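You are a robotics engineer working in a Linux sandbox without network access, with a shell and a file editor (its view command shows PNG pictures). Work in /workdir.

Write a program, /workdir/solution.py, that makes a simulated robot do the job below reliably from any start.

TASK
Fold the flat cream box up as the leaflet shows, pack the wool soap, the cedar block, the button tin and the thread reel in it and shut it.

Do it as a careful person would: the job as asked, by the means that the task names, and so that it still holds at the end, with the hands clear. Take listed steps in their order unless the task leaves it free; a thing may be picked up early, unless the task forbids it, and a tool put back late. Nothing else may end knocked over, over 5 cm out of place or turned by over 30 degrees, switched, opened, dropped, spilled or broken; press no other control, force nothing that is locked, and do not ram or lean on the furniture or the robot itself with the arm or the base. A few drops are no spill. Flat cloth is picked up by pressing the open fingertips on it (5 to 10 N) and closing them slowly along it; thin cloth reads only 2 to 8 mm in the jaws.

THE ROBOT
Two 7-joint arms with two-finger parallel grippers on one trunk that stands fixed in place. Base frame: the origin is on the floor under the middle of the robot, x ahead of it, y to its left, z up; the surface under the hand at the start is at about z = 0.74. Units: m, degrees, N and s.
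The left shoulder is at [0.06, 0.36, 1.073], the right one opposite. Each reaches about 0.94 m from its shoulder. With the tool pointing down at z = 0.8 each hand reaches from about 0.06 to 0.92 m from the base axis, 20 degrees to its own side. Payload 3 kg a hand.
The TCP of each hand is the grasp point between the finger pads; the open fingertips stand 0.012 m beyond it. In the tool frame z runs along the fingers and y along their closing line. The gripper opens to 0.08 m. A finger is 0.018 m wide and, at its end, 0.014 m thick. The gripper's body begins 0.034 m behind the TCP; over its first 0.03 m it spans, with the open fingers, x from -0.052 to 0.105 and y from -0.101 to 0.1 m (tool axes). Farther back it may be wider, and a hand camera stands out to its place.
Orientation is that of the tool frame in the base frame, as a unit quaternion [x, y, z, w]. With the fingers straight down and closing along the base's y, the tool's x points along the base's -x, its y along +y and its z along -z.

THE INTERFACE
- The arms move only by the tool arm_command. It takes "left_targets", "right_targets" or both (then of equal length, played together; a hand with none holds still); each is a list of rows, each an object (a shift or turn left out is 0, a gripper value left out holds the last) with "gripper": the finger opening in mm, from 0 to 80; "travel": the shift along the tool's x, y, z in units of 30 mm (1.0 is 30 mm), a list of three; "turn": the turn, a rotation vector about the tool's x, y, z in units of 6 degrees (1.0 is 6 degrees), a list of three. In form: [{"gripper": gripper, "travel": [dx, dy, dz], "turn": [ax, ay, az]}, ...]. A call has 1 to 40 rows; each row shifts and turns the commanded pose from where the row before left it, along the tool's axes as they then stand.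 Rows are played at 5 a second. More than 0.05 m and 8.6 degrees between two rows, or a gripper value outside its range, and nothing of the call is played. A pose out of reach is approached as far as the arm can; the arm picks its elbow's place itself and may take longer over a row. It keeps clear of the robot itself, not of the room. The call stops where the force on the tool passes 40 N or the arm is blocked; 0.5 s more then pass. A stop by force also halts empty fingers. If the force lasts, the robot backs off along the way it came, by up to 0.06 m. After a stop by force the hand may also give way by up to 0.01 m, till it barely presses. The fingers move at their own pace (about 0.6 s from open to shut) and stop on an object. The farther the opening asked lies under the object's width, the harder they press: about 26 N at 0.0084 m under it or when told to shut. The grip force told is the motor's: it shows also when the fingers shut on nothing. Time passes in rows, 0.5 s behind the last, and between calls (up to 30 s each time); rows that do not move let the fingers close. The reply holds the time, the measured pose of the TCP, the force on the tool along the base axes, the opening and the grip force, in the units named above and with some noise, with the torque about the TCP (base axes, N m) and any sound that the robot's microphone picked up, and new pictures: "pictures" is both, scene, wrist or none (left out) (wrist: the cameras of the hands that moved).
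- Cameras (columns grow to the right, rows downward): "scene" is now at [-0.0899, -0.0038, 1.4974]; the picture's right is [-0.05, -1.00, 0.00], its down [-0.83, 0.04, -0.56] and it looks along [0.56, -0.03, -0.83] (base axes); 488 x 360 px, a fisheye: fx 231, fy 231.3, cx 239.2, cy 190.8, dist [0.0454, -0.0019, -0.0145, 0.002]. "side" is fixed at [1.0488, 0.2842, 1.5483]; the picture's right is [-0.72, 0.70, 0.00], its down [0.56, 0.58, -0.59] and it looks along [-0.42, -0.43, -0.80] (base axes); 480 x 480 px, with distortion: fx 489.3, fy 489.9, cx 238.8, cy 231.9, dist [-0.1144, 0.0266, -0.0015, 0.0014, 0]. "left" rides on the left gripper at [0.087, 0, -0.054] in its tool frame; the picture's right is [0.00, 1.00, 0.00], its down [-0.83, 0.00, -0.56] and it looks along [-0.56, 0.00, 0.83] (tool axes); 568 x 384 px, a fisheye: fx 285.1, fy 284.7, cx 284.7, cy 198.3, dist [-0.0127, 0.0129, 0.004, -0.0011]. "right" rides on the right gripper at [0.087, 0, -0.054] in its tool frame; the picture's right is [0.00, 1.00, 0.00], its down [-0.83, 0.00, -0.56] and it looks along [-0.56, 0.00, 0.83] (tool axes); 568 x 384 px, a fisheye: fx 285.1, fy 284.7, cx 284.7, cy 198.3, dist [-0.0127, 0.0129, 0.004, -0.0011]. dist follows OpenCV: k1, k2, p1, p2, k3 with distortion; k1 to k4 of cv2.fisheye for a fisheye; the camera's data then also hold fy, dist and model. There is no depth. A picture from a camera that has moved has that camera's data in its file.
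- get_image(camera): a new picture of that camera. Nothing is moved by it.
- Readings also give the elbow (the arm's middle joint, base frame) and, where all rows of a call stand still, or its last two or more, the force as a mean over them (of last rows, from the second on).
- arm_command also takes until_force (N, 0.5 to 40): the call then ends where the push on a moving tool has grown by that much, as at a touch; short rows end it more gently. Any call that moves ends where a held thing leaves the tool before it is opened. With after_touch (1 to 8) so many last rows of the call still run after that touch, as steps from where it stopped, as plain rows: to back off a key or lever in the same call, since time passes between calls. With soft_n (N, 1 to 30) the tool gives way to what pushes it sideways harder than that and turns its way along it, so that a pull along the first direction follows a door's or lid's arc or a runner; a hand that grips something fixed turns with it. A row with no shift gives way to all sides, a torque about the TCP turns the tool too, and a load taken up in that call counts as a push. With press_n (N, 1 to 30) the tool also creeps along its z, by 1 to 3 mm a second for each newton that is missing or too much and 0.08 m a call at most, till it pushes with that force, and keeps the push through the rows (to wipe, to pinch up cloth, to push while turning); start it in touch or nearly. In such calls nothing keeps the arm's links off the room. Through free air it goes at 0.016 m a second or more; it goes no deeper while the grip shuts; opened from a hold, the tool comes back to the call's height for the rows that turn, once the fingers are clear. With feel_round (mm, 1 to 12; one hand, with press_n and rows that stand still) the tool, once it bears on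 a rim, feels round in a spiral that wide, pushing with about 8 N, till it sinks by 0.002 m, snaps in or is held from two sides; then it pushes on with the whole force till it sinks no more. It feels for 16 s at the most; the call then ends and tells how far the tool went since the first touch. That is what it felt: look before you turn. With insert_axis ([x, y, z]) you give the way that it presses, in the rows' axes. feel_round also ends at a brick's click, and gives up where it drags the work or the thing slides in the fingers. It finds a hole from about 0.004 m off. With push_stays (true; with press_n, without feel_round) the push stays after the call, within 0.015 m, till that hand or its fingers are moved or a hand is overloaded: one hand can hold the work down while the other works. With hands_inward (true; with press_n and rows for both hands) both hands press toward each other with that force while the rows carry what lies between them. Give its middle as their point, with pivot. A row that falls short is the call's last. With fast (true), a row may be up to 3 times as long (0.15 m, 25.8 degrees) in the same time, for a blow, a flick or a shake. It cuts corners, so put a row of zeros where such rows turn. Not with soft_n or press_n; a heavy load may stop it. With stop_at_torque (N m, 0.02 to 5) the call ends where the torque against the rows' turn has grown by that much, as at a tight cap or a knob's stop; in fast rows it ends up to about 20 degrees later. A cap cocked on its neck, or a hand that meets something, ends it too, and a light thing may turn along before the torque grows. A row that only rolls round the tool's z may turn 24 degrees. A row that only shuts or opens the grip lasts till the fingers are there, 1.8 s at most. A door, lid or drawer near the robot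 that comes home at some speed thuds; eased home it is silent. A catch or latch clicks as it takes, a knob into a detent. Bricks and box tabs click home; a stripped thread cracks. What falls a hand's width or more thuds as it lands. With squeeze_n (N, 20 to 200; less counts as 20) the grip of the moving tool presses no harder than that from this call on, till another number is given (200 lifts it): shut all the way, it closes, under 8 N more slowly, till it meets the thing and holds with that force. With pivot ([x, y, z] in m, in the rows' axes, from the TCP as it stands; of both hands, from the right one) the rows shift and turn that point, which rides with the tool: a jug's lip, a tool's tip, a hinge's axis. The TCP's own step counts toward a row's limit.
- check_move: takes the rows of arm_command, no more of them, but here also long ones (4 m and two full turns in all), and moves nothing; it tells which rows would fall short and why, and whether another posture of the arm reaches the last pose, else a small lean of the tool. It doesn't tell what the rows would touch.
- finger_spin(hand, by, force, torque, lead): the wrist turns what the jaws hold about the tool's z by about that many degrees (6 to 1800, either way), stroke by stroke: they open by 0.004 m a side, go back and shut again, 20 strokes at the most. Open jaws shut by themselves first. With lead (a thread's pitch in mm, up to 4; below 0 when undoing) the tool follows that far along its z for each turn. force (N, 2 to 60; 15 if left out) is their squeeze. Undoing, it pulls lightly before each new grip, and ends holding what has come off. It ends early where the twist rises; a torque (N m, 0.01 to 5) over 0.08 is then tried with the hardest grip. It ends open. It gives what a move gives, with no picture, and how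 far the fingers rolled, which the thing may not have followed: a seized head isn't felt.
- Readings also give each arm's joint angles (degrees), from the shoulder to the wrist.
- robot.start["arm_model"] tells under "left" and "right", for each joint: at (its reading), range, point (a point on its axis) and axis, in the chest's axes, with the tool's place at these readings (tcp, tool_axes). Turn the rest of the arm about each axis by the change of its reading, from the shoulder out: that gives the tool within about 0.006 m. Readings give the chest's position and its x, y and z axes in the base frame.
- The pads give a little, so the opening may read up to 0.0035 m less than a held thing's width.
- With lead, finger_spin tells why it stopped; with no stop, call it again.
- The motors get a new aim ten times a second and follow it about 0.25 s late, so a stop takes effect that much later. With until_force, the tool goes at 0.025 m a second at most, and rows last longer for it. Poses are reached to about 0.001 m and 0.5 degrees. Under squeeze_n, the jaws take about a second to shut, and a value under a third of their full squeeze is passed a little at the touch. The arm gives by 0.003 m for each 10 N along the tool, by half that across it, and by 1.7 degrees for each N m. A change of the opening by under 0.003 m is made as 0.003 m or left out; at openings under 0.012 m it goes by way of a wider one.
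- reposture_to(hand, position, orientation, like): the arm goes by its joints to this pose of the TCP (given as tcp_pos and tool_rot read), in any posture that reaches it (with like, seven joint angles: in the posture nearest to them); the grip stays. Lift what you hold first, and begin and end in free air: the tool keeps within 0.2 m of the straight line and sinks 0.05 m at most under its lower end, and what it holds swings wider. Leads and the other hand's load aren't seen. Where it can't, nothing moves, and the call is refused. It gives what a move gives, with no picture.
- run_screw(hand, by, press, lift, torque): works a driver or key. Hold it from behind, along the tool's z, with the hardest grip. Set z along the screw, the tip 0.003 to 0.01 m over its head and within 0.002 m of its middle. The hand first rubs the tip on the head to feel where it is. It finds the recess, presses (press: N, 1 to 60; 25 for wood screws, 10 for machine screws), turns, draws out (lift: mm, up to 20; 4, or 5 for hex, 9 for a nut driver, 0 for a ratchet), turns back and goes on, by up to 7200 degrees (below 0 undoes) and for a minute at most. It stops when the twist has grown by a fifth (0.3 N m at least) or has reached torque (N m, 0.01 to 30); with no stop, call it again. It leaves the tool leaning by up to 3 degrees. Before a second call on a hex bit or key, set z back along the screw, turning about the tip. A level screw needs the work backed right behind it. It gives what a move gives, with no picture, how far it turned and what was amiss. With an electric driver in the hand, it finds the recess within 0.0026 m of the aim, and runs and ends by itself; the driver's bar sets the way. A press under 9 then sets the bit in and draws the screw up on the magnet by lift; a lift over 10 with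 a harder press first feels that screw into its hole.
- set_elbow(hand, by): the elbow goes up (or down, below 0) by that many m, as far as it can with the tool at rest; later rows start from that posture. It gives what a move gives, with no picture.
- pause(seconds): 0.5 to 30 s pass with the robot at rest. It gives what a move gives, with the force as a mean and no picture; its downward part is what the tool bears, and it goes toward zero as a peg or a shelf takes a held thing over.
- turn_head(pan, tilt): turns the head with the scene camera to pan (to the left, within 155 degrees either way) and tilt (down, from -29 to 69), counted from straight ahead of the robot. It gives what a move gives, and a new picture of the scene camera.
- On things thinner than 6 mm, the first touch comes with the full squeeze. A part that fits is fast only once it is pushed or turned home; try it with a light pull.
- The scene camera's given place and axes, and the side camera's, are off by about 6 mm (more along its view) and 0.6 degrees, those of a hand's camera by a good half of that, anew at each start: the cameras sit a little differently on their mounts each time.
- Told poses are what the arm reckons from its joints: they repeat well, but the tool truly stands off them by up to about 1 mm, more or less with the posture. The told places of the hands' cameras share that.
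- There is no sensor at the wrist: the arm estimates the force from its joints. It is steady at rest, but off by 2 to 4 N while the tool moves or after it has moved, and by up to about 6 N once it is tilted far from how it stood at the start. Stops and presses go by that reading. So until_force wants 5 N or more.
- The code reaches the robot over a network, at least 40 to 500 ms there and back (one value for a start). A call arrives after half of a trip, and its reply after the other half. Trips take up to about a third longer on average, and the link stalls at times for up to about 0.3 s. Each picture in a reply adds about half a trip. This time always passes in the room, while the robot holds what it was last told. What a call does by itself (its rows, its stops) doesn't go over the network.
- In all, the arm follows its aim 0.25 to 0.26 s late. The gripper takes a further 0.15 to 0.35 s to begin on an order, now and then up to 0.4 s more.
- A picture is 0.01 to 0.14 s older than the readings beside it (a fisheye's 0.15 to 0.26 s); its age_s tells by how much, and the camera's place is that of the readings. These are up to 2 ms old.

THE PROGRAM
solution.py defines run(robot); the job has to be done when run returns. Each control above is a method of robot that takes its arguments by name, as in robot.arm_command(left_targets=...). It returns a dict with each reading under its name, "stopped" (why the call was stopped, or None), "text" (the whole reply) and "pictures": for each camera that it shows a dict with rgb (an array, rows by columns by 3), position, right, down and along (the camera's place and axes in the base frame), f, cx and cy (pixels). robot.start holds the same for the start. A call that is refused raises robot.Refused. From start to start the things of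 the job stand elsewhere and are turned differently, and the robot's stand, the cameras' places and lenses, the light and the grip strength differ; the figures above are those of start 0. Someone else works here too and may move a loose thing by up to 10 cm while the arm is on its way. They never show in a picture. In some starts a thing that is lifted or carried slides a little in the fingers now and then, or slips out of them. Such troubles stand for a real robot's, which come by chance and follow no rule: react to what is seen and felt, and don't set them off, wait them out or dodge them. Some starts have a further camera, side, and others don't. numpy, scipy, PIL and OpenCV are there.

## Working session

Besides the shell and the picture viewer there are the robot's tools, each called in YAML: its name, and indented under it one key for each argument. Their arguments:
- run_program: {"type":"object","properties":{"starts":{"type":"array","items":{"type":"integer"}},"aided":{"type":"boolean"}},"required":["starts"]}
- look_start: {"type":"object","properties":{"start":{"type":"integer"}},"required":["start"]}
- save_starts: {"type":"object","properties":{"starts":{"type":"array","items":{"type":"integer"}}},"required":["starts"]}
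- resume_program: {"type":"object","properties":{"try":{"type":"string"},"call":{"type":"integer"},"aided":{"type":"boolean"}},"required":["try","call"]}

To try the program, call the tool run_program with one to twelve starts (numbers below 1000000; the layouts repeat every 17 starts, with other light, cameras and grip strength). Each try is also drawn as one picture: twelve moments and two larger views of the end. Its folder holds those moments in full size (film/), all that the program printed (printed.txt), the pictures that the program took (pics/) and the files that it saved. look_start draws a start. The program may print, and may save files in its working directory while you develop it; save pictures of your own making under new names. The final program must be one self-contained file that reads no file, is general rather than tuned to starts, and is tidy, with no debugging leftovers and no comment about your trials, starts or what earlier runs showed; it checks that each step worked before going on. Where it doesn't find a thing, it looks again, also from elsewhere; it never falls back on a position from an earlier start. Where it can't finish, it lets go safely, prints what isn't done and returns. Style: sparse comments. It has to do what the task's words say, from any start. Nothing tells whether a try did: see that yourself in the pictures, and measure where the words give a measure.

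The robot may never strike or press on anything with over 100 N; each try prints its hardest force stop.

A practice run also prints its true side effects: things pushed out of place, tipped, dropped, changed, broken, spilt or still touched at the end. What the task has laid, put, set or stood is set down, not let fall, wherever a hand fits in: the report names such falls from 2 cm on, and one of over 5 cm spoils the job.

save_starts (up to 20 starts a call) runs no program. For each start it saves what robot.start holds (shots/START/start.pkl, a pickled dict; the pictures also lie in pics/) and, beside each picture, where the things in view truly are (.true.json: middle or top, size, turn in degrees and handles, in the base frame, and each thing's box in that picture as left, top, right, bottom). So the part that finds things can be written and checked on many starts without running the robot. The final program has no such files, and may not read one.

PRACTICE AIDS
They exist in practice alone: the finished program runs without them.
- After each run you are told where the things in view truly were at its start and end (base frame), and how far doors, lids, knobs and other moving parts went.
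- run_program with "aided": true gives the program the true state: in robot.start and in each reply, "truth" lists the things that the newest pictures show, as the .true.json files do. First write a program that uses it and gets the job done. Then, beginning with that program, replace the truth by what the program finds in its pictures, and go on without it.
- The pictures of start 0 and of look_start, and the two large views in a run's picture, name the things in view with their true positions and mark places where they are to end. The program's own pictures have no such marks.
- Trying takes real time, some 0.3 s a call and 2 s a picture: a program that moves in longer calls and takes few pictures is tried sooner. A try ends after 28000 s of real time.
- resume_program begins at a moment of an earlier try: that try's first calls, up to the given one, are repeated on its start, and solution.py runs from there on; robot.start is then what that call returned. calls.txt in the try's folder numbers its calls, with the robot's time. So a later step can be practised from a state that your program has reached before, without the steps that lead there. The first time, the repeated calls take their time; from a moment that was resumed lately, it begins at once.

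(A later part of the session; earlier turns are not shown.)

```bash
cd /workdir && sed -n 1,520p solution.py
```

```text
"""Folds the flat mailer box, packs four things into it and shuts it.

Lengths are in mm and angles in degrees. A pose is (position, rotation matrix).
The box frame lies under the middle of the box's floor, with y toward the lid.
"""
import collections
import contextlib
import functools
import itertools
import re

import cv2
import numpy as np
from scipy.optimize import differential_evolution
from scipy.spatial.transform import Rotation

X, Y, Z = np.eye(3)
HANDS = ('left', 'right')
OUTWARD = {'left': Y, 'right': -Y}


class Failed(Exception):
    """A step did not work; it may be tried again."""


class OutOfReach(Failed):
    pass


class Lost(Exception):
    """A thing is nowhere to be seen, so the job cannot be finished."""


@contextlib.contextmanager
def supposing(owner, **values):
    before = {name: getattr(owner, name) for name in values}
    vars(owner).update(values)
    try:
        yield
    finally:
        vars(owner).update(before)


def vec(*parts):
    return np.array(parts, float)


def unit(v):
    return np.asarray(v, float) / np.linalg.norm(v)


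def cs(deg):
    return vec(np.cos(np.radians(deg)), np.sin(np.radians(deg)))


def wrap(deg, period=360):
    return (deg + period / 2) % period - period / 2


def rot(axis, deg):
    return cv2.Rodrigues(unit(axis) * np.radians(deg))[0]


def lean(toward, deg):
    return rot(np.cross(Z, toward), deg)


def upright(camera):
    """Tool axes with the fingers down and the hand's camera on the given side."""
    return np.column_stack([unit(camera), np.cross(-Z, unit(camera)), -Z])


def up(pose, height):
    return pose[0] + height * Z, pose[1]


def line(a, b, step, swing=8):
    """Poses from a to b, at most step mm and swing degrees apart; b may bring an opening."""
    turn = Rotation.from_matrix(a[1].T @ b[1]).as_rotvec()
    n = max(1, int(np.ceil(max(np.linalg.norm(b[0] - a[0]) / step, np.degrees(np.linalg.norm(turn)) / swing))))
    return [(a[0] + (b[0] - a[0]) * k / n, a[1] @ cv2.Rodrigues(turn * k / n)[0]) + (tuple(b[2:]) if k == 1 else ())
            for k in range(1, n + 1)]


# ---------------------------------------------------------------- arms

TIP = 12.0
FINGER = 12.8
UPPER_ARM, FOREARM, BALL = 327, 393, 20
JOINT_STIFFNESS = vec(4500, 4500, 3500, 3500, 2000, 2000, 2000)
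CAMERA_PLACE = vec(87, 0, -54)
SHOULDER = {h: vec(60, 0, 1073) + 360 * OUTWARD[h] for h in HANDS}
IDLE = {h: (vec(600, 0, 1100) + 350 * OUTWARD[h], upright(OUTWARD[h])) for h in HANDS}
IDLE_JOINTS = vec(-6, -3, 7, 117, 0, 66, -89)
ELBOW_ROOM = {'left': 110, 'right': 12}  # beyond the shoulder; on the right are the leaflet and a wall


def hand_blocks(opening):
    """The hand as blocks in its tool frame: (block, axis, low or high)."""
    a = opening / 2
    return vec((-9, 9, a, a + 12, -6, 12), (-10.5, 10.5, a + 4, a + 26, -34, -6),
               (-9, 9, -a - 12, -a, -6, 12), (-10.5, 10.5, -a - 26, -a - 4, -34, -6),
               (-21, 21, -100, 100, -55, -34), (-31, 31, -104, 104, -100, -55), (-52, -28, -17, 17, -83, -45),
               (-42, 42, -42, 42, -290, -107), (-30, 30, -95, 95, -160, -107),
               (25, 75, -6, 6, -95, -68), (66, 109, -17, 17, -92, -50)).reshape(-1, 3, 2)


def hand_points(opening, finger_step=12):
    grids = [np.meshgrid(*[np.linspace(lo, hi, max(2, int((hi - lo) / (finger_step if k < 4 else 12)) + 1)) for lo, hi in block])
             for k, block in enumerate(hand_blocks(opening))]
    return np.vstack([np.stack(grid, -1).reshape(-1, 3) for grid in grids])


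def hand_gap(a, b):
    """Distance between two hands, each given as (position, rotation, opening)."""
    gaps = []
    for one, other in ((a, b), (b, a)):
        points = (hand_points(one[2]) @ one[1].T + one[0] - other[0]) @ other[1]
        blocks = hand_blocks(other[2])
        d = np.maximum(blocks[None, :, :, 0] - points[:, None], points[:, None] - blocks[None, :, :, 1])
        gaps.append((np.linalg.norm(np.maximum(d, 0), axis=2) + np.minimum(d.max(2), 0)).min())
    return min(gaps)


def wrist_of(h, pose):
    """The top of the hand's axis, and the wrist joint beside it."""
    along = pose[1][:, 2]
    top = pose[0] - 207 * along
    arm = SHOULDER[h] - top
    return top, top + 88 * unit(arm - arm @ along * along)


def forearm_balls(h, pose):
    """Centres of balls that line the underside of the wrist, the forearm and the raised elbow."""
    top, wrist = wrist_of(h, pose)
    span, back = np.linalg.norm(SHOULDER[h] - wrist), unit(SHOULDER[h] - wrist)
    inward, along = unit(np.cross(Z, back)) * OUTWARD[h][1], (FOREARM ** 2 - UPPER_ARM ** 2 + span ** 2) / (2 * span)
    elbow = wrist + along * back + np.sqrt(max(FOREARM ** 2 - along ** 2, 0)) * Z
    forearm = [wrist + s * (back + 0.25 * Z) for s in range(-25, 130, 25)]
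    return ([middle + aside * inward - 40 * Z for aside in range(-65, 66, 26) for middle in [top] + forearm]
            + [middle + 103 * inward - 30 * Z for middle in forearm[:5]] + [elbow - 100 * inward - 67 * Z])


def leeway(poses):
    """How much room the arms have at these poses: short of their reach, and clear of each other."""
    wrists = {h: wrist_of(h, pose) for h, pose in poses.items()}
    room = []
    for h, (top, wrist) in wrists.items():
        room.append(712 - np.linalg.norm(SHOULDER[h] - wrist))
        for other in set(poses) - {h}:
            arm, apart = (SHOULDER[h] - top)[:2], (wrists[other][0] - top)[:2]
            room.append(np.linalg.norm(apart - np.clip(apart @ arm / (arm @ arm), 0, 1) * arm) - 160)
    return min(room)


def stretch(places):
    """The level distance from the nearer shoulder."""
    return np.minimum(*[np.linalg.norm((places - SHOULDER[h])[..., :2], axis=-1) for h in HANDS])


def bearing(h, R):
    """How far the hand is turned from having its camera outward, away from the robot being negative."""
    camera = R[:, 0]
    return np.degrees(np.arctan2(-camera[0], OUTWARD[h] @ camera))


class Arms:
    """Plays paths of base-frame poses and keeps track of what was commanded."""

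    def __init__(self, robot):
        self.robot = robot
        self.reply, self.clicks = robot.start, 0
        self.model = robot.start['arm_model']
        self.aim = {h: self.pose(h) for h in HANDS}

    def pose(self, h):
        return (1000 * vec(*self.reply[h + '_tcp_pos']), Rotation.from_quat(self.reply[h + '_tool_rot']).as_matrix())

    def opening(self, h):
        return 1000 * self.reply[h + '_opening']

    def force(self, h):
        return vec(*self.reply[h + '_force'])

    def elbow(self, h):
        return 1000 * vec(*self.reply[h + '_elbow']) - SHOULDER[h]

    def lag(self, h):
        return self.pose(h)[0] - self.aim[h][0]

    def rows(self, h, poses):
        (p, R), rows = self.aim[h], []
        for q, Q, *opening in poses:
            rows.append({'travel': (R.T @ (q - p) / 30).tolist(),
                         'turn': (np.degrees(Rotation.from_matrix(R.T @ Q).as_rotvec()) / 6).tolist()})
            if opening:
                rows[-1]['gripper'] = float(np.clip(opening[0], 0, 80))
            p, R = q, Q
        return rows

    def path(self, h, way, step=40, start=None):
        """Rows through the way's poses; wide turns go round by the side that the wrist allows."""
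        poses, a = [], start or self.aim[h]
        for b in way:
            turns = bearing(h, a[1]), bearing(h, b[1])
            if np.ptp(turns) > 150:
                middle = (a[0] + b[0]) / 2, upright(rot(Z, np.mean(turns) * OUTWARD[h][1]) @ OUTWARD[h])
                poses += line(a, middle, step)
                a = middle
            poses += line(a, b, step)
            a = b
        return poses

    def paired(self, paths):
        """The paths at one length, and that length, provided that the hands keep clear of each other."""
        n = max(map(len, paths.values()))
        paths = {h: poses + [poses[-1][:2]] * (n - len(poses)) for h, poses in paths.items()}
        opening = {h: self.opening(h) for h in HANDS}
        for i in range(n):
            now = {h: paths[h][i] if h in paths else self.pose(h) for h in HANDS}
            opening.update({h: now[h][2] for h in HANDS if len(now[h]) > 2})
            if (n - 1 - i) % 2 == 0 and np.linalg.norm(now['left'][0] - now['right'][0]) < 260:
                if hand_gap(*[now[h][:2] + (opening[h],) for h in HANDS]) < -1:
                    raise Failed('the hands would meet')
        return paths, n

    def play(self, paths, carrying=False, jolted=False, **options):
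        """Plays both hands' rows together; tells whether it ended at a touch.

        After one jolt to a hand that only holds the card, that hand presses again and the other goes on.
        """
        (paths, n), done = self.paired(paths), 0
        holding = {h: self.aim[h] for h in HANDS if h not in paths and self.force(h)[2] > 6 and not jolted}
        while done < n:
            part = {h: poses[done:done + 40] for h, poses in paths.items()}
            self.reply = self.robot.arm_command(**{h + '_targets': self.rows(h, part[h]) for h in part}, **options)
            self.clicks += self.reply['text'].count('click')
            stop = self.reply['stopped']
            if not stop and 'out of reach' not in self.reply['text']:
                self.aim.update({h: part[h][-1][:2] for h in part})
                done += 40
                continue
            self.aim.update({h: self.pose(h) for h in (HANDS if stop else part)})
            if not stop:
                raise OutOfReach('a pose is out of reach')
            if 'until_force' in options:
                return True
            row = re.search(r'row (\d+)', stop)
            if row and 'force' in stop and any(h + ' hand' in stop for h in holding):
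                jolted = True
                self.both({h: [pose] for h, pose in holding.items()}, step=3, jolted=True)
            elif carrying or not row or 'held thing' not in stop:
                raise Failed(stop)
            done += int(row.group(1))
            if done < n:
                rest = {h: line(self.aim[h], poses[done], 10) + poses[done + 1:] for h, poses in paths.items()}
                return self.play(rest, carrying, jolted, **options)
        return False

    def go(self, h, *way, step=40, grip=None, **options):
        poses = self.path(h, way, step)
        if grip is not None:
            poses[0] = poses[0][:2] + (grip,)
        return self.play({h: poses}, **options)

    def both(self, ways, step=40, **options):
        return self.play({h: self.path(h, way, step) for h, way in ways.items()}, **options)

    def glide(self, ways, step=40):
        """Goes through free air in short legs, and between them raises an elbow that has swung out too far."""
        paths, n = self.paired({h: self.path(h, way, step) for h, way in ways.items()})
        leaning = max(np.linalg.norm(poses[-1][1][:, 2] - self.aim[h][1][:, 2]) for h, poses in paths.items())
        for leg in np.array_split(range(n), min(n, int(max(n / 5, np.degrees(leaning) / 8)) + 1)):
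            with contextlib.suppress(OutOfReach) if leg[-1] < n - 1 else contextlib.nullcontext():
                self.both({h: [poses[k] for k in leg] for h, poses in paths.items()}, 1.1 * step)
            for h in paths:
                if self.elbow(h) @ OUTWARD[h] > ELBOW_ROOM[h] or h == 'right' and self.elbow(h)[2] < 110:
                    self.reply = self.robot.set_elbow(hand=h, by=0.05)
        self.aim.update({h: (self.pose(h)[0], self.aim[h][1]) for h in paths})  # drops what adds up over many rows

    def wait(self, seconds):
        self.reply = self.robot.pause(seconds=seconds)

    def jacobian(self, h):
        model, R, t, axes, points = self.model[h], np.eye(3), np.zeros(3), [], []
        for axis, point, turn in zip(model['axis'], model['point'], vec(*self.reply[h + '_joint angles']) - model['at']):
            axes.append(R @ axis)
            points.append(R @ point + t)
            S = rot(axes[-1], turn)
            R, t = S @ R, S @ (t - points[-1]) + points[-1]
        tcp = R @ model['tcp'] + t
        return np.array([np.r_[np.cross(a, tcp - p), a] for a, p in zip(axes, points)]).T

    def reposture(self, h, pose, like):
        with contextlib.suppress(self.robot.Refused):
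            self.reply = self.robot.reposture_to(hand=h, position=(pose[0] / 1000).tolist(), like=like.tolist(),
                                                 orientation=Rotation.from_matrix(pose[1]).as_quat().tolist())
            self.aim[h] = self.pose(h) if self.reply['stopped'] else pose

    def unwind_wrists(self):
        """A wrist that has been straight may come out of it bent over backward, where it soon meets its stops."""
        for h in HANDS:
            roll, bend = self.reply[h + '_joint angles'][4:6]
            if abs(roll) > 130 or bend < 0:
                self.reposture(h, IDLE[h], IDLE_JOINTS)

    def spread_elbows(self):
        """Sets the elbows a little outward, which turns the bulky wrists away from each other."""
        for h, out in OUTWARD.items():
            along, elbow, J = unit(wrist_of(h, self.pose(h))[1] - SHOULDER[h]), self.elbow(h), self.jacobian(h)
            aside, idle = unit(np.cross(Z, along)) * out[1], np.linalg.svd(J)[2][-1]
            shift = np.clip(ELBOW_ROOM[h] - 40 - elbow @ (out - aside), 0, 55) - elbow @ aside
            if abs(shift) > 22:
                rate = np.radians(np.cross(J[3:, :3] @ idle[:3], elbow)) @ aside
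                self.reposture(h, self.aim[h], self.reply[h + '_joint angles'] + idle * np.clip(shift / rate, -50, 50))

    def loaded(self, h, pose, force):
        """The pose to command so that the tool stands at pose while force acts on it."""
        (p, R), J = pose[:2], self.jacobian(h)
        give = J @ (J[:3].T @ force / JOINT_STIFFNESS)
        flex = R @ (vec(0.15, 0.15, 0.3) * (R.T @ force))
        return (p - 1000 * give[:3] - flex, cv2.Rodrigues(-give[3:])[0] @ R) + tuple(pose[2:])


# ---------------------------------------------------------------- the box

CARD = 3.0
SIDE_X, SIDE_HEIGHT, EAR_Y = 81.4, 38.1, 63.2
FRONT_Y, FRONT_HEIGHT, RIM_WIDTH, INNER_HEIGHT = -66.6, 38.9, 6.9, 37.1
BACK_Y, BACK_HEIGHT, LID_LENGTH, FLAP_HEIGHT = 66.6, 39.0, 122.9, 30.7
WING_X, WING_HEIGHT = 76.9, 30.1
LID_Y = BACK_Y + BACK_HEIGHT
FLAP_Y = LID_Y + LID_LENGTH
RIM_Y = FRONT_Y - FRONT_HEIGHT
INNER_Y = RIM_Y - RIM_WIDTH
SIDES = {1: 'right', -1: 'left'}
TRAY = {'front wall': 89.3, 'rim': 82, 'inner wall': 97, 'right front ear': 89.5, 'left front ear': 89.5}
SHUT = {'back wall': 87, 'lid': 93, 'flap': 87}
SPRUNG_OPEN = [{'back wall': 50, 'lid': lid, 'flap': 50} for lid in (30, 52)]


class Panel:
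    """A convex piece of the flat blank, hinged to its parent at a distance along out."""

    def __init__(self, name, parent, out, distance, outline):
        self.name, self.parent, self.out = name, parent, out
        self.hinge, self.axis = distance * out + CARD / 2 * Z, np.cross(out, Z)
        corners = np.c_[np.array(outline, float), np.zeros(len(outline))]
        self.corners = corners if np.cross(corners[1] - corners[0], corners[2] - corners[1])[2] > 0 else corners[::-1]
        self.edges = list(zip(self.corners, np.roll(self.corners, -1, 0)))
        self.normals = np.array([unit(np.cross(b - a, Z)) for a, b in self.edges] + [Z, -Z])
        self.limits = np.r_[(self.normals[:-2] * self.corners).sum(1), CARD, 0]

    def joins(self, point):
        return abs((point - self.hinge) @ self.out) < 0.01 and (self.normals @ point < self.limits + 1).all()


def make_panels():
    def whole(*half):
        return list(half) + [(-x, y) for x, y in half[::-1]]

    panels = [Panel('floor', None, Y, 0, whole((SIDE_X, FRONT_Y), (SIDE_X, BACK_Y))),
              Panel('front wall', 'floor', -Y, -FRONT_Y, whole((82.3, FRONT_Y), (82.3, RIM_Y))),
              Panel('rim', 'front wall', -Y, -RIM_Y, whole((78.3, RIM_Y), (78.3, INNER_Y))),
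              Panel('inner wall', 'rim', -Y, -INNER_Y, whole((78.3, INNER_Y), (75, INNER_Y - INNER_HEIGHT))),
              Panel('back wall', 'floor', Y, BACK_Y, whole((81, BACK_Y), (81, LID_Y))),
              Panel('lid', 'back wall', Y, LID_Y, whole((WING_X, LID_Y), (WING_X, FLAP_Y))),
              Panel('flap', 'lid', Y, FLAP_Y, whole((71.7, FLAP_Y), (60, FLAP_Y + FLAP_HEIGHT)))]
    top, tip, edge = SIDE_X + SIDE_HEIGHT, WING_X + WING_HEIGHT, INNER_Y - INNER_HEIGHT
    for s, side in SIDES.items():
        panels.append(Panel(side + ' tab', 'inner wall', -Y, -edge,
                            vec((26.5, edge), (28.5, edge - 3), (60, edge - 3), (62, edge)) * (s, 1)))
        panels.append(Panel(side + ' side', 'floor', s * X, SIDE_X,
                            vec((SIDE_X, -EAR_Y), (top, -EAR_Y), (top, EAR_Y), (SIDE_X, EAR_Y)) * (s, 1)))
        for e, end, y in ((1, ' back', 110.7), (-1, ' front', 113.8)):
            panels.append(Panel(side + end + ' ear', side + ' side', e * Y, EAR_Y,
                                vec((84, EAR_Y), (117.5, EAR_Y), (117.5, y - 20), (107.5, y), (84, y)) * (s, e)))
        panels.append(Panel(side + ' wing', 'lid', s * X, WING_X,
                            vec((WING_X, 112), (90, 117.5), (100, 129.5), (tip, 146), (tip, 210.5), (WING_X, 222)) * (s, 1)))
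    return panels


PANELS = make_panels()
NAMES = [panel.name for panel in PANELS]


def edge_samples():
    """Rows of point, direction out of the panel, face normal, panel number, and whether it is a crease."""
    rows = []
    for k, panel in enumerate(PANELS[1:], 1):
        for (a, b), out in zip(panel.edges, panel.normals):
            crease = panel.joins((a + b) / 2)
            n = int(np.linalg.norm(b - a) / 5)
            for t in (np.arange(n) + 1) / (n + 1):
                point = a + t * (b - a)
                if any(child.parent == panel.name and child.joins(point) for child in PANELS):
                    continue
                rows.append(np.r_[point + 1.4 * crease * out, out, -Z, k, crease])
                if not crease:
                    rows.append(np.r_[point + CARD * Z, out, Z, k, 0])
    return np.array(rows)


def carries(parent, name):
    return name is not None and (name == parent or carries(parent, PANELS[NAMES.index(name)].parent))


EDGES = edge_samples()
EDGE_PANEL = EDGES[:, 9].astype(int)
CARRIED = {name: np.array([carries(name, other) for other in NAMES]) for name in NAMES}


def is_shut(angles):
    return angles['back wall'] > 82 and angles['back wall'] + angles['lid'] > 177


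class Box:
    """Where the box stands and how far each crease is folded."""

    def __init__(self, origin, yaw, angles=None):
        self.origin, self.yaw = vec(*origin), yaw
        self.angles = dict(angles or dict.fromkeys(NAMES[1:], 0.0))

    def but(self, shift=0, turn=0, angles=()):
        return Box(self.origin + shift, self.yaw + turn, {**self.angles, **dict(angles)})

    @property
    def axes(self):
        return rot(Z, self.yaw)

    def world(self, points):
        return self.origin + np.asarray(points, float) @ self.axes.T

    def local(self, points):
        return (points - self.origin) @ self.axes

    def pose(self, point, R, tool_point=TIP * Z):
        """The tool's pose with a point of it at a place, all given in the box frame."""
        return self.world(point - R @ tool_point), self.axes @ R

    def frames(self):
        frames = {'floor': (self.axes, self.origin)}
        for panel in PANELS[1:]:
            (R, t), S = frames[panel.parent], rot(panel.axis, self.angles[panel.name])
            frames[panel.name] = R @ S, t + R @ (panel.hinge - S @ panel.hinge)
        return [frames[name] for name in NAMES]

    def corners(self):
        return [panel.corners @ R.T + t for panel, (R, t) in zip(PANELS, self.frames())]

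    def solids(self):
        return [(panel.normals @ R.T, panel.limits + panel.normals @ R.T @ t - 0.6)
                for panel, (R, t) in zip(PANELS, self.frames())]

    def edges(self):
        R, t = (np.array(part)[EDGE_PANEL] for part in zip(*self.frames()))
        point, out, face = (np.einsum('nij,nj->ni', R, EDGES[:, k:k + 3]) for k in (0, 3, 6))
        return point + t, out, face


# ---------------------------------------------------------------- pictures

def hidden(eye, points, solids):
    """Which points lie behind one of the convex solids, each given by its faces' normals and limits."""
    covered = np.zeros(len(points), bool)
    for normals, limits in solids:
        rate, room = (eye - points) @ normals.T, limits - points @ normals.T
        t = room / np.where(np.abs(rate) < 1e-9, 1e-9, rate)
        enter, leave = np.where(rate < 0, t, 0).max(1), np.where(rate < 0, 1, t).min(1)
        covered |= np.maximum(enter, 0) < np.minimum(leave, 1)
    return covered


def gap_to(solids, points):
    return min((points @ normals.T - limits).max(1).min() for normals, limits in solids)


class View:
    """A picture; fix is its camera's mounting error (shift and turn), wood the table's tone as that camera sees it."""

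    def __init__(self, camera, picture, hands, fix, wood):
        self.camera, self.picture, self.fix, self.wood = camera, picture, fix, wood
        self.told = vec(picture['right'], picture['down'], picture['along'])
        smooth = cv2.GaussianBlur(picture['rgb'].astype(np.float32), (0, 0), 0.7)
        red, green, blue = np.log(smooth + 6).transpose(2, 0, 1)
        self.tones = np.dstack([(red + 2 * green + blue) / 4, red - green, blue - green]).astype(np.float32)
        self.lit = cv2.erode((cv2.blur(smooth.max(2), (3, 3)) > 5).astype(np.float32), np.ones((7, 7)), borderValue=0)
        self.hands = []
        for p, R, opening in hands:
            blocks = hand_blocks(opening)
            for block in blocks[:-2] if np.linalg.norm(p + R @ CAMERA_PLACE - self.eye) < 20 else blocks:
                normals = np.vstack([R.T, -R.T])
                self.hands.append((normals, np.r_[block[:, 1], -block[:, 0]] + normals @ p + 3))

    @property
    def eye(self):
        return 1000 * vec(*self.picture['position']) + self.fix[:3] @ self.told

    def project(self, points):
        c, k = self.picture, self.picture['dist']
        axes = cv2.Rodrigues(np.radians(self.fix[3:]))[0].T @ self.told
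        x, y, z = np.moveaxis((points - self.eye) @ axes.T, -1, 0)
        r = np.hypot(x, y) + 1e-9
        t = np.arctan2(r, z)
        scale = t * (1 + np.polyval(np.r_[k[3::-1], 0], np.minimum(t, 1.5) ** 2)) / r
        return np.stack([c['cx'] + c['f'] * x * scale, c['cy'] + c['fy'] * y * scale], -1)

    def read(self, pixels, image=None):
        image = self.tones if image is None else image
        flat = pixels.reshape(-1, 2).astype(np.float32)
        grid = np.vstack([flat, np.zeros((1024 - len(flat) % 1024, 2), np.float32)]).reshape(-1, 1024, 2)
        values = cv2.remap(image, grid, None, cv2.INTER_LINEAR)
        return values.reshape((-1,) + image.shape[2:])[:len(flat)].reshape(pixels.shape[:-1] + image.shape[2:])

    def sees(self, points, solids=()):
        return (self.read(self.project(points), self.lit) > 0.9) & ~hidden(self.eye, points, self.hands + list(solids))

    def sees_map(self, points, solids=()):
        coarse = points[::3, ::3]
        seen = self.sees(coarse.reshape(-1, 3), solids).reshape(coarse.shape[:2]).astype(np.uint8)
```

```bash
cd /workdir && ls runs/157_start137 runs/157_start137/film && cat runs/157_start137/printed.txt | tail -20 && ls runs | sed 's/.*_start//' | sort -n | uniq | tr '\n' ' '
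```

```text
runs/157_start137:
calls.txt
film
film.png
pics
printed.txt
solution.py

runs/157_start137/film:
00_0s.png
01_39s.png
02_73s.png
03_123s.png
04_195s.png
05_309s.png
06_429s.png
07_601s.png
08_699s.png
09_862s.png
10_973s.png
11_1109s.png
wool soap: nothing in the fingers
thread reel: stopped in row 14 (left hand): the held thing left the tool; the commanded pose is now the measured one
0 1 3 4 5 7 9 11 15 17 18 19 20 21 22 23 24 25 27 28 29 30 31 32 33 35 38 41 42 43 44 49 51 52 55 56 57 58 59 60 61 62 63 64 65 66 67 68 69 70 71 72 73 74 75 76 77 78 79 80 83 84 89 102 103 104 105 106 107 108 109 110 111 112 113 114 115 116 117 118 119 120 121 122 123 124 125 126 127 128 129 130 131 132 133 134 135 136 137 140 151 152 991 992 995 996 997 
```

```bash
cd /workdir && sed -n 520,1000p solution.py
```

```text
        seen = self.sees(coarse.reshape(-1, 3), solids).reshape(coarse.shape[:2]).astype(np.uint8)
        return cv2.erode(seen, np.ones((2, 2))).repeat(3, 0).repeat(3, 1)[:len(points), :points.shape[1]] > 0

    def slopes(self, pixels, normals, reach):
        """Changes of tone per pixel along each normal, every half pixel out to reach."""
        along = np.arange(-reach - 0.5, reach + 0.6, 0.5)[:, None, None] * normals[:, None, None]
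        across = vec(-2, -1, 0, 1, 2)[:, None] * (normals[:, ::-1] * (1, -1))[:, None, None]
        tones = self.read(pixels[:, None, None] + along + across).mean(2)
        return tones[:, 2:] - tones[:, :-2]


class Outline:
    """The box's edges that a view should show, and how strongly it shows an edge near each."""

    def __init__(self, view, box, reach, solids=(), only=None):
        points, out, face = box.edges()
        toward = view.eye - points
        distance = np.linalg.norm(toward, axis=1)
        face_on, cut_on = (face * toward).sum(1) / distance, (out * toward).sum(1) / distance
        cut_width = CARD * cut_on * view.picture['f'] / distance
        crease = EDGES[:, 10] > 0
        folded = vec(0, *[box.angles[name] for name in NAMES[1:]])[EDGE_PANEL] > 40
        on_face = face_on > 0.08
        raised = points[:, 2] > box.origin[2] + 5
        keep = np.where(crease, folded & (on_face | (cut_on > 0.08)), on_face | (cut_width > 1.5) & raised)
        keep &= True if only is None else only[EDGE_PANEL]
        keep[keep] = view.sees(points[keep], box.solids() + list(solids))
        self.points, self.panel = points[keep], EDGE_PANEL[keep]
        out, face, on_face, cut_width, crease = (part[keep] for part in (out, face, on_face, cut_width, crease))

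        self.along, pixels = np.cross(out, face), view.project(self.points)
        J = np.stack([view.project(self.points + axis) - pixels for axis in (X, Y, Z)], 2)
        normals = np.einsum('nij,nj->ni', J, self.along)[:, ::-1] * (1, -1)
        away = np.einsum('nij,nj->ni', J, np.where(on_face[:, None], out, face))
        normals *= (np.sign((normals * away).sum(1)) / (np.linalg.norm(normals, axis=1) + 1e-9))[:, None]
        self.gradient = np.einsum('ni,nij->nj', normals, J)

        light, red, blue = np.moveaxis(view.slopes(pixels, normals, reach), -1, 0)
        darker = np.where(crease, 0, np.where(on_face, 1 * (cut_width > 0.7), -1))[:, None]
        light = np.where(darker == 0, 0.7 * light, np.maximum(-darker * light, 0))
        warmer = np.maximum(red - 0.5 * blue, 0) * (darker >= 0)
        self.strength = np.hypot(light, 2.2 * warmer)
        self.offsets = np.arange(-reach, reach + 0.1, 0.5)

    def nearest(self, spread):
        """Offset in pixels and weight of the likeliest edge at each point."""
        s, rows = self.strength, np.arange(len(self.strength))
        peaks = (s[:, 1:-1] >= s[:, :-2]) & (s[:, 1:-1] > s[:, 2:])
        rating = peaks * np.tanh(s[:, 1:-1] / 0.12) * np.exp(-0.5 * (self.offsets[1:-1] / spread) ** 2)
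        k = rating.argmax(1) + 1
        before, top, after = s[rows, k - 1], s[rows, k], s[rows, k + 1]
        offset = self.offsets[k] + 0.25 * (after - before) / np.maximum(2 * top - before - after, 1e-6)
        return offset, top ** 4 / (top ** 4 + 0.045 ** 4) * (rating.max(1) > 0)

    def agreement(self, spread=1.2):
        offset, weight = self.nearest(spread)
        return weight * np.exp(-0.5 * (offset / spread) ** 2)


def fit_box(views, box, doubt, spreads=(5, 4, 3, 2, 1.5, 1, 1), solids=()):
    """Fits the box to the views' edges; doubt names what may change, and by about how much."""
    keys, fixes = list(doubt), {view.camera: view.fix for view in views}
    sigma, moved = vec(*doubt.values()), vec(*[fixes[key[0]][key[1]] if key[0] in fixes else 0 for key in keys])
    for spread in spreads:
        A, b = np.diag(sigma ** -2), -moved / sigma ** 2
        frames = dict(zip(NAMES, box.frames()))
        for view in views:
            outline = Outline(view, box, int(2 * spread) + 1, solids)
            P, columns = outline.points, []
            for key in keys:
                if key in NAMES:
                    (R, t), panel = frames[key], PANELS[NAMES.index(key)]
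                    motion = np.radians(np.cross(R @ panel.axis, P - t - R @ panel.hinge)) * CARRIED[key][outline.panel, None]
                elif key == 'yaw':
                    motion = np.radians(np.cross(Z, P - box.origin))
                elif key in ('x', 'y', 'z'):
                    motion = np.eye(3)['xyz'.index(key)]
                else:
                    axis = -view.told[key[1] % 3] * (key[0] == view.camera)
                    motion = axis if key[1] < 3 else np.radians(np.cross(axis, P - view.eye))
                columns.append((outline.gradient * motion).sum(1))
            J = np.array(columns).T
            offset, weight = outline.nearest(spread)
            weight = 0.5 * weight / (1 + (offset / (0.8 * spread)) ** 2) ** 2 / spread
            A, b = A + J.T @ (weight[:, None] * J), b + J.T @ (weight * offset)
        step = np.linalg.solve(A, b)
        moved += step
        change = dict(zip(keys, step))
        box = box.but(vec(*[change.get(k, 0) for k in 'xyz']), change.get('yaw', 0),
                      {name: box.angles[name] + change[name] for name in keys if name in NAMES})
        for camera, fix in fixes.items():
            fix += [change.get((camera, k), 0) for k in range(6)]
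    return box


def agreement(views, box, solids=()):
    values = np.concatenate([Outline(view, box, 3, solids).agreement() for view in views])
    return values.sum() / (len(values) + 5)


def scan_place(views, box, solids=()):
    """A few poses of the box, within 120 mm of the given one, at which most of its edges meet an edge."""
    steps, turns = np.arange(-120, 121, 5), np.arange(-30, 31, 3)
    shifts = np.stack(np.meshgrid(steps, steps, 0, indexing='ij'), -1).reshape(-1, 1, 3)
    score = np.zeros((len(turns), len(shifts)))
    for view in views:
        slopes = np.array(np.gradient(cv2.GaussianBlur(view.tones, (0, 0), 1), axis=(1, 0))) * (1, 2.2, 1.1)
        slopes /= np.sqrt((slopes ** 2).sum((0, 3), keepdims=True) + 0.03 ** 2)
        across = np.dstack([(slopes[0] ** 2 - slopes[1] ** 2).sum(2), 2 * slopes.prod(0).sum(2)])
        across = cv2.GaussianBlur(np.float32(across * view.lit[..., None]), (0, 0), 2.5)
        outline = Outline(view, box, 1, solids)
        for k, turn in enumerate(turns):
            places = box.but(turn=turn).world(box.local(outline.points[::2])) + shifts
            pixels = view.project(places)
            dx, dy = np.moveaxis(view.project(places + outline.along[::2] @ rot(Z, turn).T) - pixels, -1, 0)
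            found = view.read(pixels, across)
            score[k] -= ((found[..., 0] * (dx ** 2 - dy ** 2) + found[..., 1] * 2 * dx * dy) / (dx ** 2 + dy ** 2 + 0.01)).sum(1)
    for _ in range(3):
        k, i = np.unravel_index(score.argmax(), score.shape)
        score[:, np.linalg.norm(shifts - shifts[i], axis=2)[:, 0] < 9] = 0
        yield box.but(shifts[i, 0], turns[k])


def support(views, box, solids, only=None):
    return sum((Outline(view, box, 4, solids, only).agreement(1.8) - 0.4).sum() for view in views)


def scan_crease(views, box, name, angles, solids):
    """The box with one crease at the angle where the most of what it carries meets an edge."""
    return max((box.but(angles={name: angle}) for angle in angles), key=lambda guess: support(views, guess, solids, CARRIED[name]))


# ---------------------------------------------------------------- finding things

CELL = 4.0
GRID = np.stack(np.meshgrid(np.arange(200, 1050, CELL), np.arange(-620, 480, CELL), [0], indexing='ij'), -1)[:, :, 0]


def cell_of(points):
    return np.round((np.asarray(points)[..., :2] - GRID[0, 0, :2]) / CELL).astype(int)


def paint(polygons, shape=GRID.shape[:2], origin=GRID[0, 0, :2]):
    mask = np.zeros(shape, np.uint8)
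    for corners in polygons:
        cv2.fillConvexPoly(mask, cv2.convexHull(np.round((corners[:, :2] - origin) / CELL * 8).astype(np.int32)[:, ::-1]), 1, shift=3)
    return mask


def cast(eye, points, height):
    return eye + (points - eye) * (eye[2] - height) / (eye[2] - points[:, 2:])


def distance_from(mask):
    return CELL * cv2.distanceTransform(1 - mask.astype(np.uint8), cv2.DIST_L2, 5)


def from_above(view, height, solids=()):
    """The picture laid on a level plane, and where it is to be trusted."""
    points = GRID + height * Z
    return view.read(view.project(points)), view.sees_map(points, solids)


def warmth(tones):
    return tones[..., 1] - 0.5 * tones[..., 2]


def box_guesses(view, box, yaws, reach=330):
    """Poses of the box at which its outline best parts pale card from warm wood."""
    height = box.origin[2]
    tones, seen = from_above(view, height)
    middle = seen & (np.abs(GRID[..., :2] - box.origin[:2]).max(-1) < 230)
    wood = warmth(view.wood) if view.wood.any() else np.percentile(warmth(tones)[middle], 80)
    warm = np.where(seen, np.clip((warmth(tones) - wood) / 0.12 + 0.5, -0.5, 0.5), 0).astype(np.float32)
    rated = []
    for yaw in yaws:
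        turned = box.but(turn=yaw - box.yaw)
        centre = turned.world(55 * Y)
        inside = paint([cast(view.eye, corners, height) - centre for corners in turned.corners()], (121, 121), -60 * CELL)
        ring = (distance_from(inside) < 14) & (inside == 0)
        rim = (distance_from(1 - inside) < 14) & (inside > 0)
        score = cv2.filter2D(warm, -1, (ring / ring.sum() - rim / rim.sum()).astype(np.float32))
        score[np.abs(GRID[..., :2] - centre[:2]).max(-1) > reach] = -1
        k = np.unravel_index(score.argmax(), score.shape)
        rated.append((score[k], turned.but(GRID[k] + height * Z - centre)))
    guesses = []
    for _, guess in sorted(rated, key=lambda pair: -pair[0]):
        if all(abs(wrap(guess.yaw - other.yaw)) > 20 for other in guesses):
            guesses.append(guess)
    return guesses[:3]


def wood_tone(view, box):
    tones, seen = from_above(view, box.origin[2], solids=box.solids())
    gap = distance_from(paint(box.corners()))
    tones = tones[seen & (gap > 8) & (gap < 90)]
    if len(tones) < 50:
        return None
    return np.median(tones[warmth(tones) > np.percentile(warmth(tones), 40)], 0)


class Table:
    """The bare part of the table: its near edge, its left edge and the foot of the leaflet."""

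    def __init__(self, view, box, covered):
        self.height = box.origin[2]
        tones = from_above(view, self.height)[0]
        off, sheen = cv2.blur(tones, (2, 2)) - wood_tone(view, box), 0
        for _ in range(4):
            wood = (warmth(off) - sheen > -0.085) & (warmth(off) - sheen < 0.15) & (off[..., 0] > -1)
            bare = cv2.morphologyEx((wood | covered).astype(np.uint8), cv2.MORPH_OPEN, np.ones((3, 3)))
            labels = cv2.connectedComponents(bare, connectivity=4)[1]
            bare = labels == labels[tuple(cell_of(box.origin))]
            sheen = (GRID + Z) @ np.linalg.lstsq(GRID[bare & ~covered] + Z, warmth(off)[bare & ~covered], rcond=None)[0]
        bare = cv2.morphologyEx(bare.astype(np.uint8), cv2.MORPH_CLOSE, np.ones((3, 3))) > 0
        xs, ys = GRID[:, 0, 0], GRID[0, :, 1]
        beside = (ys > box.origin[1] - 200) & (ys < box.origin[1] + 50)
        self.near = np.median(xs[bare[:, beside].argmax(0)])
        rows = (xs > self.near + 30) & (xs < 950)
        self.left = np.percentile(ys[::-1][bare[rows, ::-1].argmax(1)], 30)
        rows = (xs > self.near + 140) & (xs < self.near + 470)
        stops = ~bare[rows] & (ys < self.left - 350)
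        x, y = xs[rows], ys[::-1][stops[:, ::-1].argmax(1)]
        i, j = np.triu_indices(len(x), 15)
        self.slope = np.median((y[j] - y[i]) / (x[j] - x[i]))
        self.offset = np.median(y - self.slope * x)
        on_top = (GRID[..., 0] > self.near + 12) & (GRID[..., 1] < self.left - 12)
        self.free = distance_from(on_top & ~bare)
        self.top = on_top & (GRID[..., 1] > self.foot(GRID[..., 0]))

    def foot(self, x):
        return self.offset + self.slope * x

    def leaflet_gap(self, points):
        """Distance in front of the leaflet, which leans away from its foot."""
        rise = np.clip(points[:, 2] - self.height, 0, None)
        return np.maximum(0.8 * (points[:, 1] - self.foot(points[:, 0]) + 0.7 * rise), rise - 270)


Tip = collections.namedtuple('Tip', 'turn angle middle')


def tipped_axes(yaw, turn, angle):
    """The axes of a thing that leans by angle toward the bearing turn from its length."""
    return Rotation.from_euler('ZYZ', np.transpose([yaw + turn, angle, -turn]), degrees=True).as_matrix()


class Thing:
    """One of the things to pack; its colour is rated against the wood, and a share of its top lacks it."""

    def __init__(self, name, size, is_round, plain, slot, colour):
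        self.name, self.size, self.round, self.plain, self.colour = name, vec(*size), is_round, plain, colour
        self.slot, self.place, self.yaw, self.tip = vec(*slot, CARD), None, 0.0, None
        self.sure = 0.16 if plain == 1 else 0.42
        self.snags, self.stations = [], []

    @property
    def radius(self):
        return self.size[0] / 2 if self.round else np.linalg.norm(self.size[:2]) / 2

    def rate(self, tones):
        return self.colour(tones[..., 1], tones[..., 2])

    def level(self, height, yaw, share=1):
        ring = cs(np.arange(0, 360, 18)).T if self.round else vec((1, -1), (-1, -1), (-1, 2 * share - 1), (1, 2 * share - 1))
        return np.c_[ring * self.size[:2] / 2, np.full(len(ring), height)] @ rot(Z, yaw).T

    def corners(self, yaw):
        return np.vstack([self.level(0, yaw), self.level(self.size[2], yaw)])

    def body(self):
        """Its corners as it lies, from the spot under its middle."""
        if not self.tip:
            return self.corners(self.yaw)
        return (self.corners(0) - self.size * Z / 2) @ tipped_axes(self.yaw, *self.tip[:2]).T + self.tip.middle * Z

    def skin(self):
        """Points 4 mm apart on the coloured part of its surface, about its middle, and their normals."""
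        half = self.size / 2
        xs, ys, zs = (np.linspace(2 - h, h - 2, round(h / 2)) for h in half)
        if self.round:
            rim = [(half[0] * out, out) for out in cs(np.arange(0, 360, np.degrees(4 / half[0]))).T]
        else:
            rim = [((s * half[0], y), (s, 0)) for s in SIDES for y in ys] + [((x, s * half[1]), (0, s)) for s in SIDES for x in xs]
        faces = [((*point, z), (*out, 0)) for point, out in rim for z in zs]
        faces += [((x, y, s * half[2]), s * Z) for s, plain in ((1, self.plain), (-1, int(self.plain))) for x in xs for y in ys
                  if np.hypot(x, y) < self.radius and y > (2 * plain - 1) * half[1]]
        return np.array(faces).swapaxes(0, 1)

    def solid(self):
        sides = cs(self.yaw + np.arange(0, 360, 45 if self.round else 90)).T
        normals = np.vstack([np.c_[sides, np.zeros(len(sides))], Z])
        return normals, ((self.body() + self.place) @ normals.T).max(0)

    def template(self, eye, yaw, cell):
        """Its coloured part less its surroundings, and its plain part, as cast from the eye on the level of its middle."""
        def shadow(points):
            fine = paint([cast(eye, points, self.size[2] / 2) * 3 * CELL / cell], (3 * n, 3 * n), -CELL * (3 * n - 1) / 2)
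            return fine.reshape(n, 3, n, 3).mean((1, 3))

        n = 2 * int(64 / cell) + 1
        whole = shadow(self.corners(yaw))
        coloured = whole * (1 - shadow(self.level(self.size[2], yaw, self.plain))) if self.plain else whole
        around = cv2.dilate(whole, cv2.getStructuringElement(cv2.MORPH_ELLIPSE, (2 * int(7 / cell) + 1,) * 2)) - coloured
        parts = coloured / (coloured.sum() + 1) - around / around.sum(), (whole - coloured) / whole.sum()
        return np.float32(parts), coloured.sum() * cell ** 2

    def match(self, views, near, reach, cell, yaws, solids=()):
        """The best place and yaw within reach of near, and how well the best view bears them out."""
        steps = cell * np.arange(-int(reach / cell) - int(64 / cell), int(reach / cell) + int(64 / cell) + 1)
        points = near + np.stack(np.meshgrid(steps, steps, self.size[2] / 2, indexing='ij'), -1)[:, :, 0]
        scores, proofs, hints, weights = [], [], [], []
        for view in views:
            tones = view.read(view.project(points))
            glare = ramp(tones[..., 0], 5.3, 5.45)
            seen = view.sees_map(points, solids)
            colour = np.float32(self.rate(tones - view.wood) * seen)
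            rating = np.float32((np.maximum(colour, glare / 2) - 0.5) * seen)
            pale = np.float32(ramp(-warmth(tones - view.wood), 0.04, 0.16) * seen * (not self.round))
            templates = [self.template(view.eye - near, yaw, cell) for yaw in yaws]
            scores.append([cv2.matchTemplate(rating, parts[0], cv2.TM_CCORR) for parts, _ in templates])
            proofs.append(np.minimum(scores[-1], [2 * cv2.matchTemplate(colour, parts[0], cv2.TM_CCORR) for parts, _ in templates]))
            hints.append([cv2.matchTemplate(pale, parts[1], cv2.TM_CCORR) for parts, _ in templates])
            weights.append(templates[0][1] * (view.eye - near)[2] / np.linalg.norm(view.eye - near) ** 3)
        proof = np.max(proofs, 0)
        total = np.tensordot(weights, scores + 0.6 * np.array(hints) + (proof > self.sure / 2), 1)
        k, i, j = np.unravel_index(total.argmax(), total.shape)
        return near + cell * (vec(i, j, 0) - int(reach / cell) * (X + Y)), yaws[k], proof[k, i, j]

    def fit(self, views, near, reach, solids=()):
        turns = [0] if self.round else np.arange(0, 360 if self.plain else 180, 15)
        place, yaw, _ = self.match(views, near, reach, 3, turns, solids)
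        return self.match(views, place, 6, 1, [0] if self.round else yaw + np.arange(-14, 15, 2), solids)

    def search(self, views, height, allowed, solids=()):
        """Tries the spots of the table that show most of its colour."""
        total, seen_by = 0, 0.01
        for view in views:
            tones, seen = from_above(view, height + self.size[2] / 2, solids=solids)
            rating = self.rate(tones - view.wood) * seen
            total = total + cv2.blur(rating, (7, 7)) - 1.3 * cv2.blur(rating, (31, 31))
            seen_by = seen_by + seen
        total, found = total / seen_by * allowed, []
        for _ in range(4):
            near = GRID[np.unravel_index(total.argmax(), total.shape)] + height * Z
            total[np.linalg.norm(GRID[..., :2] - near[:2], axis=2) < 45] = 0
            found.append(self.fit(views, near, 27, solids))
        return max(found, key=lambda guess: guess[2])

    def fit_tipped(self, views, near, solids):
        """Place, yaw and tip, in any attitude, at which its surface covers most of its colour, and the share that does."""
        def lie(x, y, gap, yaw, turn, angle):
            R = tipped_axes(yaw, turn, angle)
            return R, np.transpose([x, y, np.maximum(gap, 0) - (R @ corners.T)[..., 2, :].min(-1)])

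        def cover(guesses):
            R, middle = lie(*guesses)
            places, facing = points @ R.swapaxes(1, 2) + middle[:, None], normals @ R.swapaxes(1, 2)
            cell = tuple(np.moveaxis(np.clip(np.round((places - space[0, 0, 0]) / 4), 0, 39).astype(int), -1, 0))
            coloured = whole = 0
            for view, rating, seen in zip(views, ratings, sights):
                toward = view.eye - near - places
                area = np.maximum((facing * toward).sum(2), 0) / np.linalg.norm(toward, axis=2) ** 3 * seen[cell]
                coloured = coloured + (area * view.read(view.project(near + places), rating)).sum(1)
                whole = whole + area.sum(1)
            return (0.2 + self.sure / 2) * whole - coloured, coloured / (whole + 1e-4)

        def solve(gap, turn, angles):
            bounds = (-40, 40), (-40, 40), (-10, gap), (0, 360), (turn, turn), angles
            return differential_evolution(lambda guesses: cover(guesses)[0], bounds, strategy='rand1bin', maxiter=80, popsize=12,
                                          tol=0, seed=0, polish=False, vectorized=True, updating='deferred')

        (points, normals), corners = self.skin(), self.corners(0) - self.size * Z / 2
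        space = np.moveaxis(4 * np.indices((40, 40, 40)), 0, -1) + (-78, -78, 4)
        ratings = [np.float32(self.rate(view.tones - view.wood)) for view in views]
        sights = [view.sees(near + space.reshape(-1, 3), solids).reshape(space.shape[:3]) for view in views]
        flat = [solve(6, 0, angles) for angles in ((0, 1), (179, 180))]
        free = [solve(45, turn, (-180, 180)) for turn in ([0] if self.round else [0, 90])]
        best = min([(1.06 * run.fun, *run.x) for run in flat] + [(run.fun, *run.x) for run in free])[1:]
        (R, middle), (gap, yaw, turn, angle) = lie(*best), best[2:]
        propped = gap_to(solids, near + middle + points @ R.T) < 6
        tipped = abs(wrap(angle, 180)) > (12 if propped else 30) or propped and gap > 10
        return near + middle * (1, 1, 0), yaw, Tip(int(turn), angle, middle[2]) if tipped else None, cover(vec(best).T)[1][0]


def ramp(value, low, high):
    return np.clip((value - low) / (high - low), 0, 1)


def make_things():
    return [Thing('wool soap', (56, 36, 19), False, 0.33, (36, -9),
                  lambda red, blue: ramp(-red, 0.19, 0.28) * ramp(blue, 0.13, 0.22)),
            Thing('cedar block', (55, 32, 18), False, 0, (-36, -12),
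                  lambda red, blue: ramp(red, 0.12, 0.22) * ramp(-red, -0.6, -0.48) * ramp(blue + 0.4 * red, -0.08, -0.02)),
            Thing('button tin', (42, 42, 18), True, 0, (-31, 33),
                  lambda red, blue: ramp(-red, 0.15, 0.25) * ramp(-red - blue, 0.15, 0.3)),
            Thing('thread reel', (32, 32, 21), True, 1, (32, 35),
                  lambda red, blue: ramp(red, 0.35, 0.6) * ramp(blue, -0.2, -0.1))]


# ---------------------------------------------------------------- looking

CAMERAS = ('scene',) + HANDS
PLACE_DOUBT = {'x': 20, 'y': 20, 'yaw': 6}
MOUNT_DOUBT = {(camera, k): doubt * (1.7 if camera == 'scene' else 1)
               for camera in CAMERAS for k, doubt in enumerate((4, 4, 6, 0.4, 0.4, 0.4))}
CAMERA_AXIS = vec(-0.5631, 0, 0.8264)
SEARCH_CENTRE = vec(620, -20, 740)
WIDE_FIT = (8, 6, 5, 4, 3, 2, 1.5, 1, 1)


class Bench:
    """What is known of the table and of all that is on it, and the looks that keep it up to date."""

    may_brush_lid = False

    def __init__(self, robot):
        self.robot, self.arms = robot, Arms(robot)
        self.fixes = {camera: np.zeros(6) for camera in CAMERAS}
        self.woods = {camera: np.zeros(3) for camera in CAMERAS}
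        self.things = make_things()
        self.box, self.table, self.focus = Box(SEARCH_CENTRE, 180), None, None

    @property
    def front(self):
        """The hand on the side of the box's front wall."""
        return 'left' if self.box.axes[1, 1] < 0 else 'right'

    @property
    def back(self):
        return HANDS[self.front == 'left']

    def side(self, h):
        return -Y if h == self.front else Y

    def solids(self, but=None):
        return [thing.solid() for thing in self.things if thing.place is not None and thing is not but]

    def pictures(self, cameras):
        hands = [self.arms.pose(h) + (self.arms.opening(h),) for h in HANDS]
        return [View(camera, self.robot.get_image(camera=camera)['pictures'][camera], hands,
                     self.fixes[camera], self.woods[camera]) for camera in cameras]

    def ceiling(self):
        return max(self.box.origin[2] + 150, max(corners[:, 2].max() for corners in self.box.corners()) + 50)

    def fly(self, goals):
        """Takes the open hands up clear of the work, over, and down to their goals; round by the sides if need be."""
        def rises():
            return {h: max(ceiling - arms.aim[h][0][2], 0) for h in HANDS}

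        arms, ceiling = self.arms, self.ceiling()
        ways = {h: [up(goal, max(ceiling - goal[0][2], 0)) + (80,), goal, goal] for h, goal in goals.items()}
        try:
            if max(rises().values()) > 1:
                arms.both({h: [up(arms.aim[h], rise)] for h, rise in rises().items()}, step=25)
            arms.unwind_wrists()
            arms.glide(ways)
        except Failed:
            with contextlib.suppress(Failed):
                arms.both({h: [up(arms.aim[h], max(rises().values()))] for h in HANDS}, step=15)
            arms.unwind_wrists()
            with contextlib.suppress(Failed):
                arms.glide({h: [IDLE[h]] for h in HANDS}, step=25)
            arms.glide(ways)

    def overview(self, attempt=0):
        x, y, z = ((590, 230, 1090), (530, 290, 1060), (680, 170, 1050))[attempt % 3]
        self.fly({h: (vec(x, 0, z) + y * OUTWARD[h], upright(OUTWARD[h])) for h in HANDS})
        self.arms.spread_elbows()
        self.robot.turn_head(pan=-3, tilt=52)
        return self.pictures(CAMERAS)

    def find_box(self):
        for attempt in range(3):
            views = self.overview(attempt)
            for guess in box_guesses(views[0], self.box, range(0, 360, 3)):
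                for view in views[1:]:
                    box = fit_box([view], box_guesses(view, guess, [guess.yaw], 40)[0], PLACE_DOUBT, WIDE_FIT)
                    if agreement([view], box) > 0.55:
                        self.box = box
```

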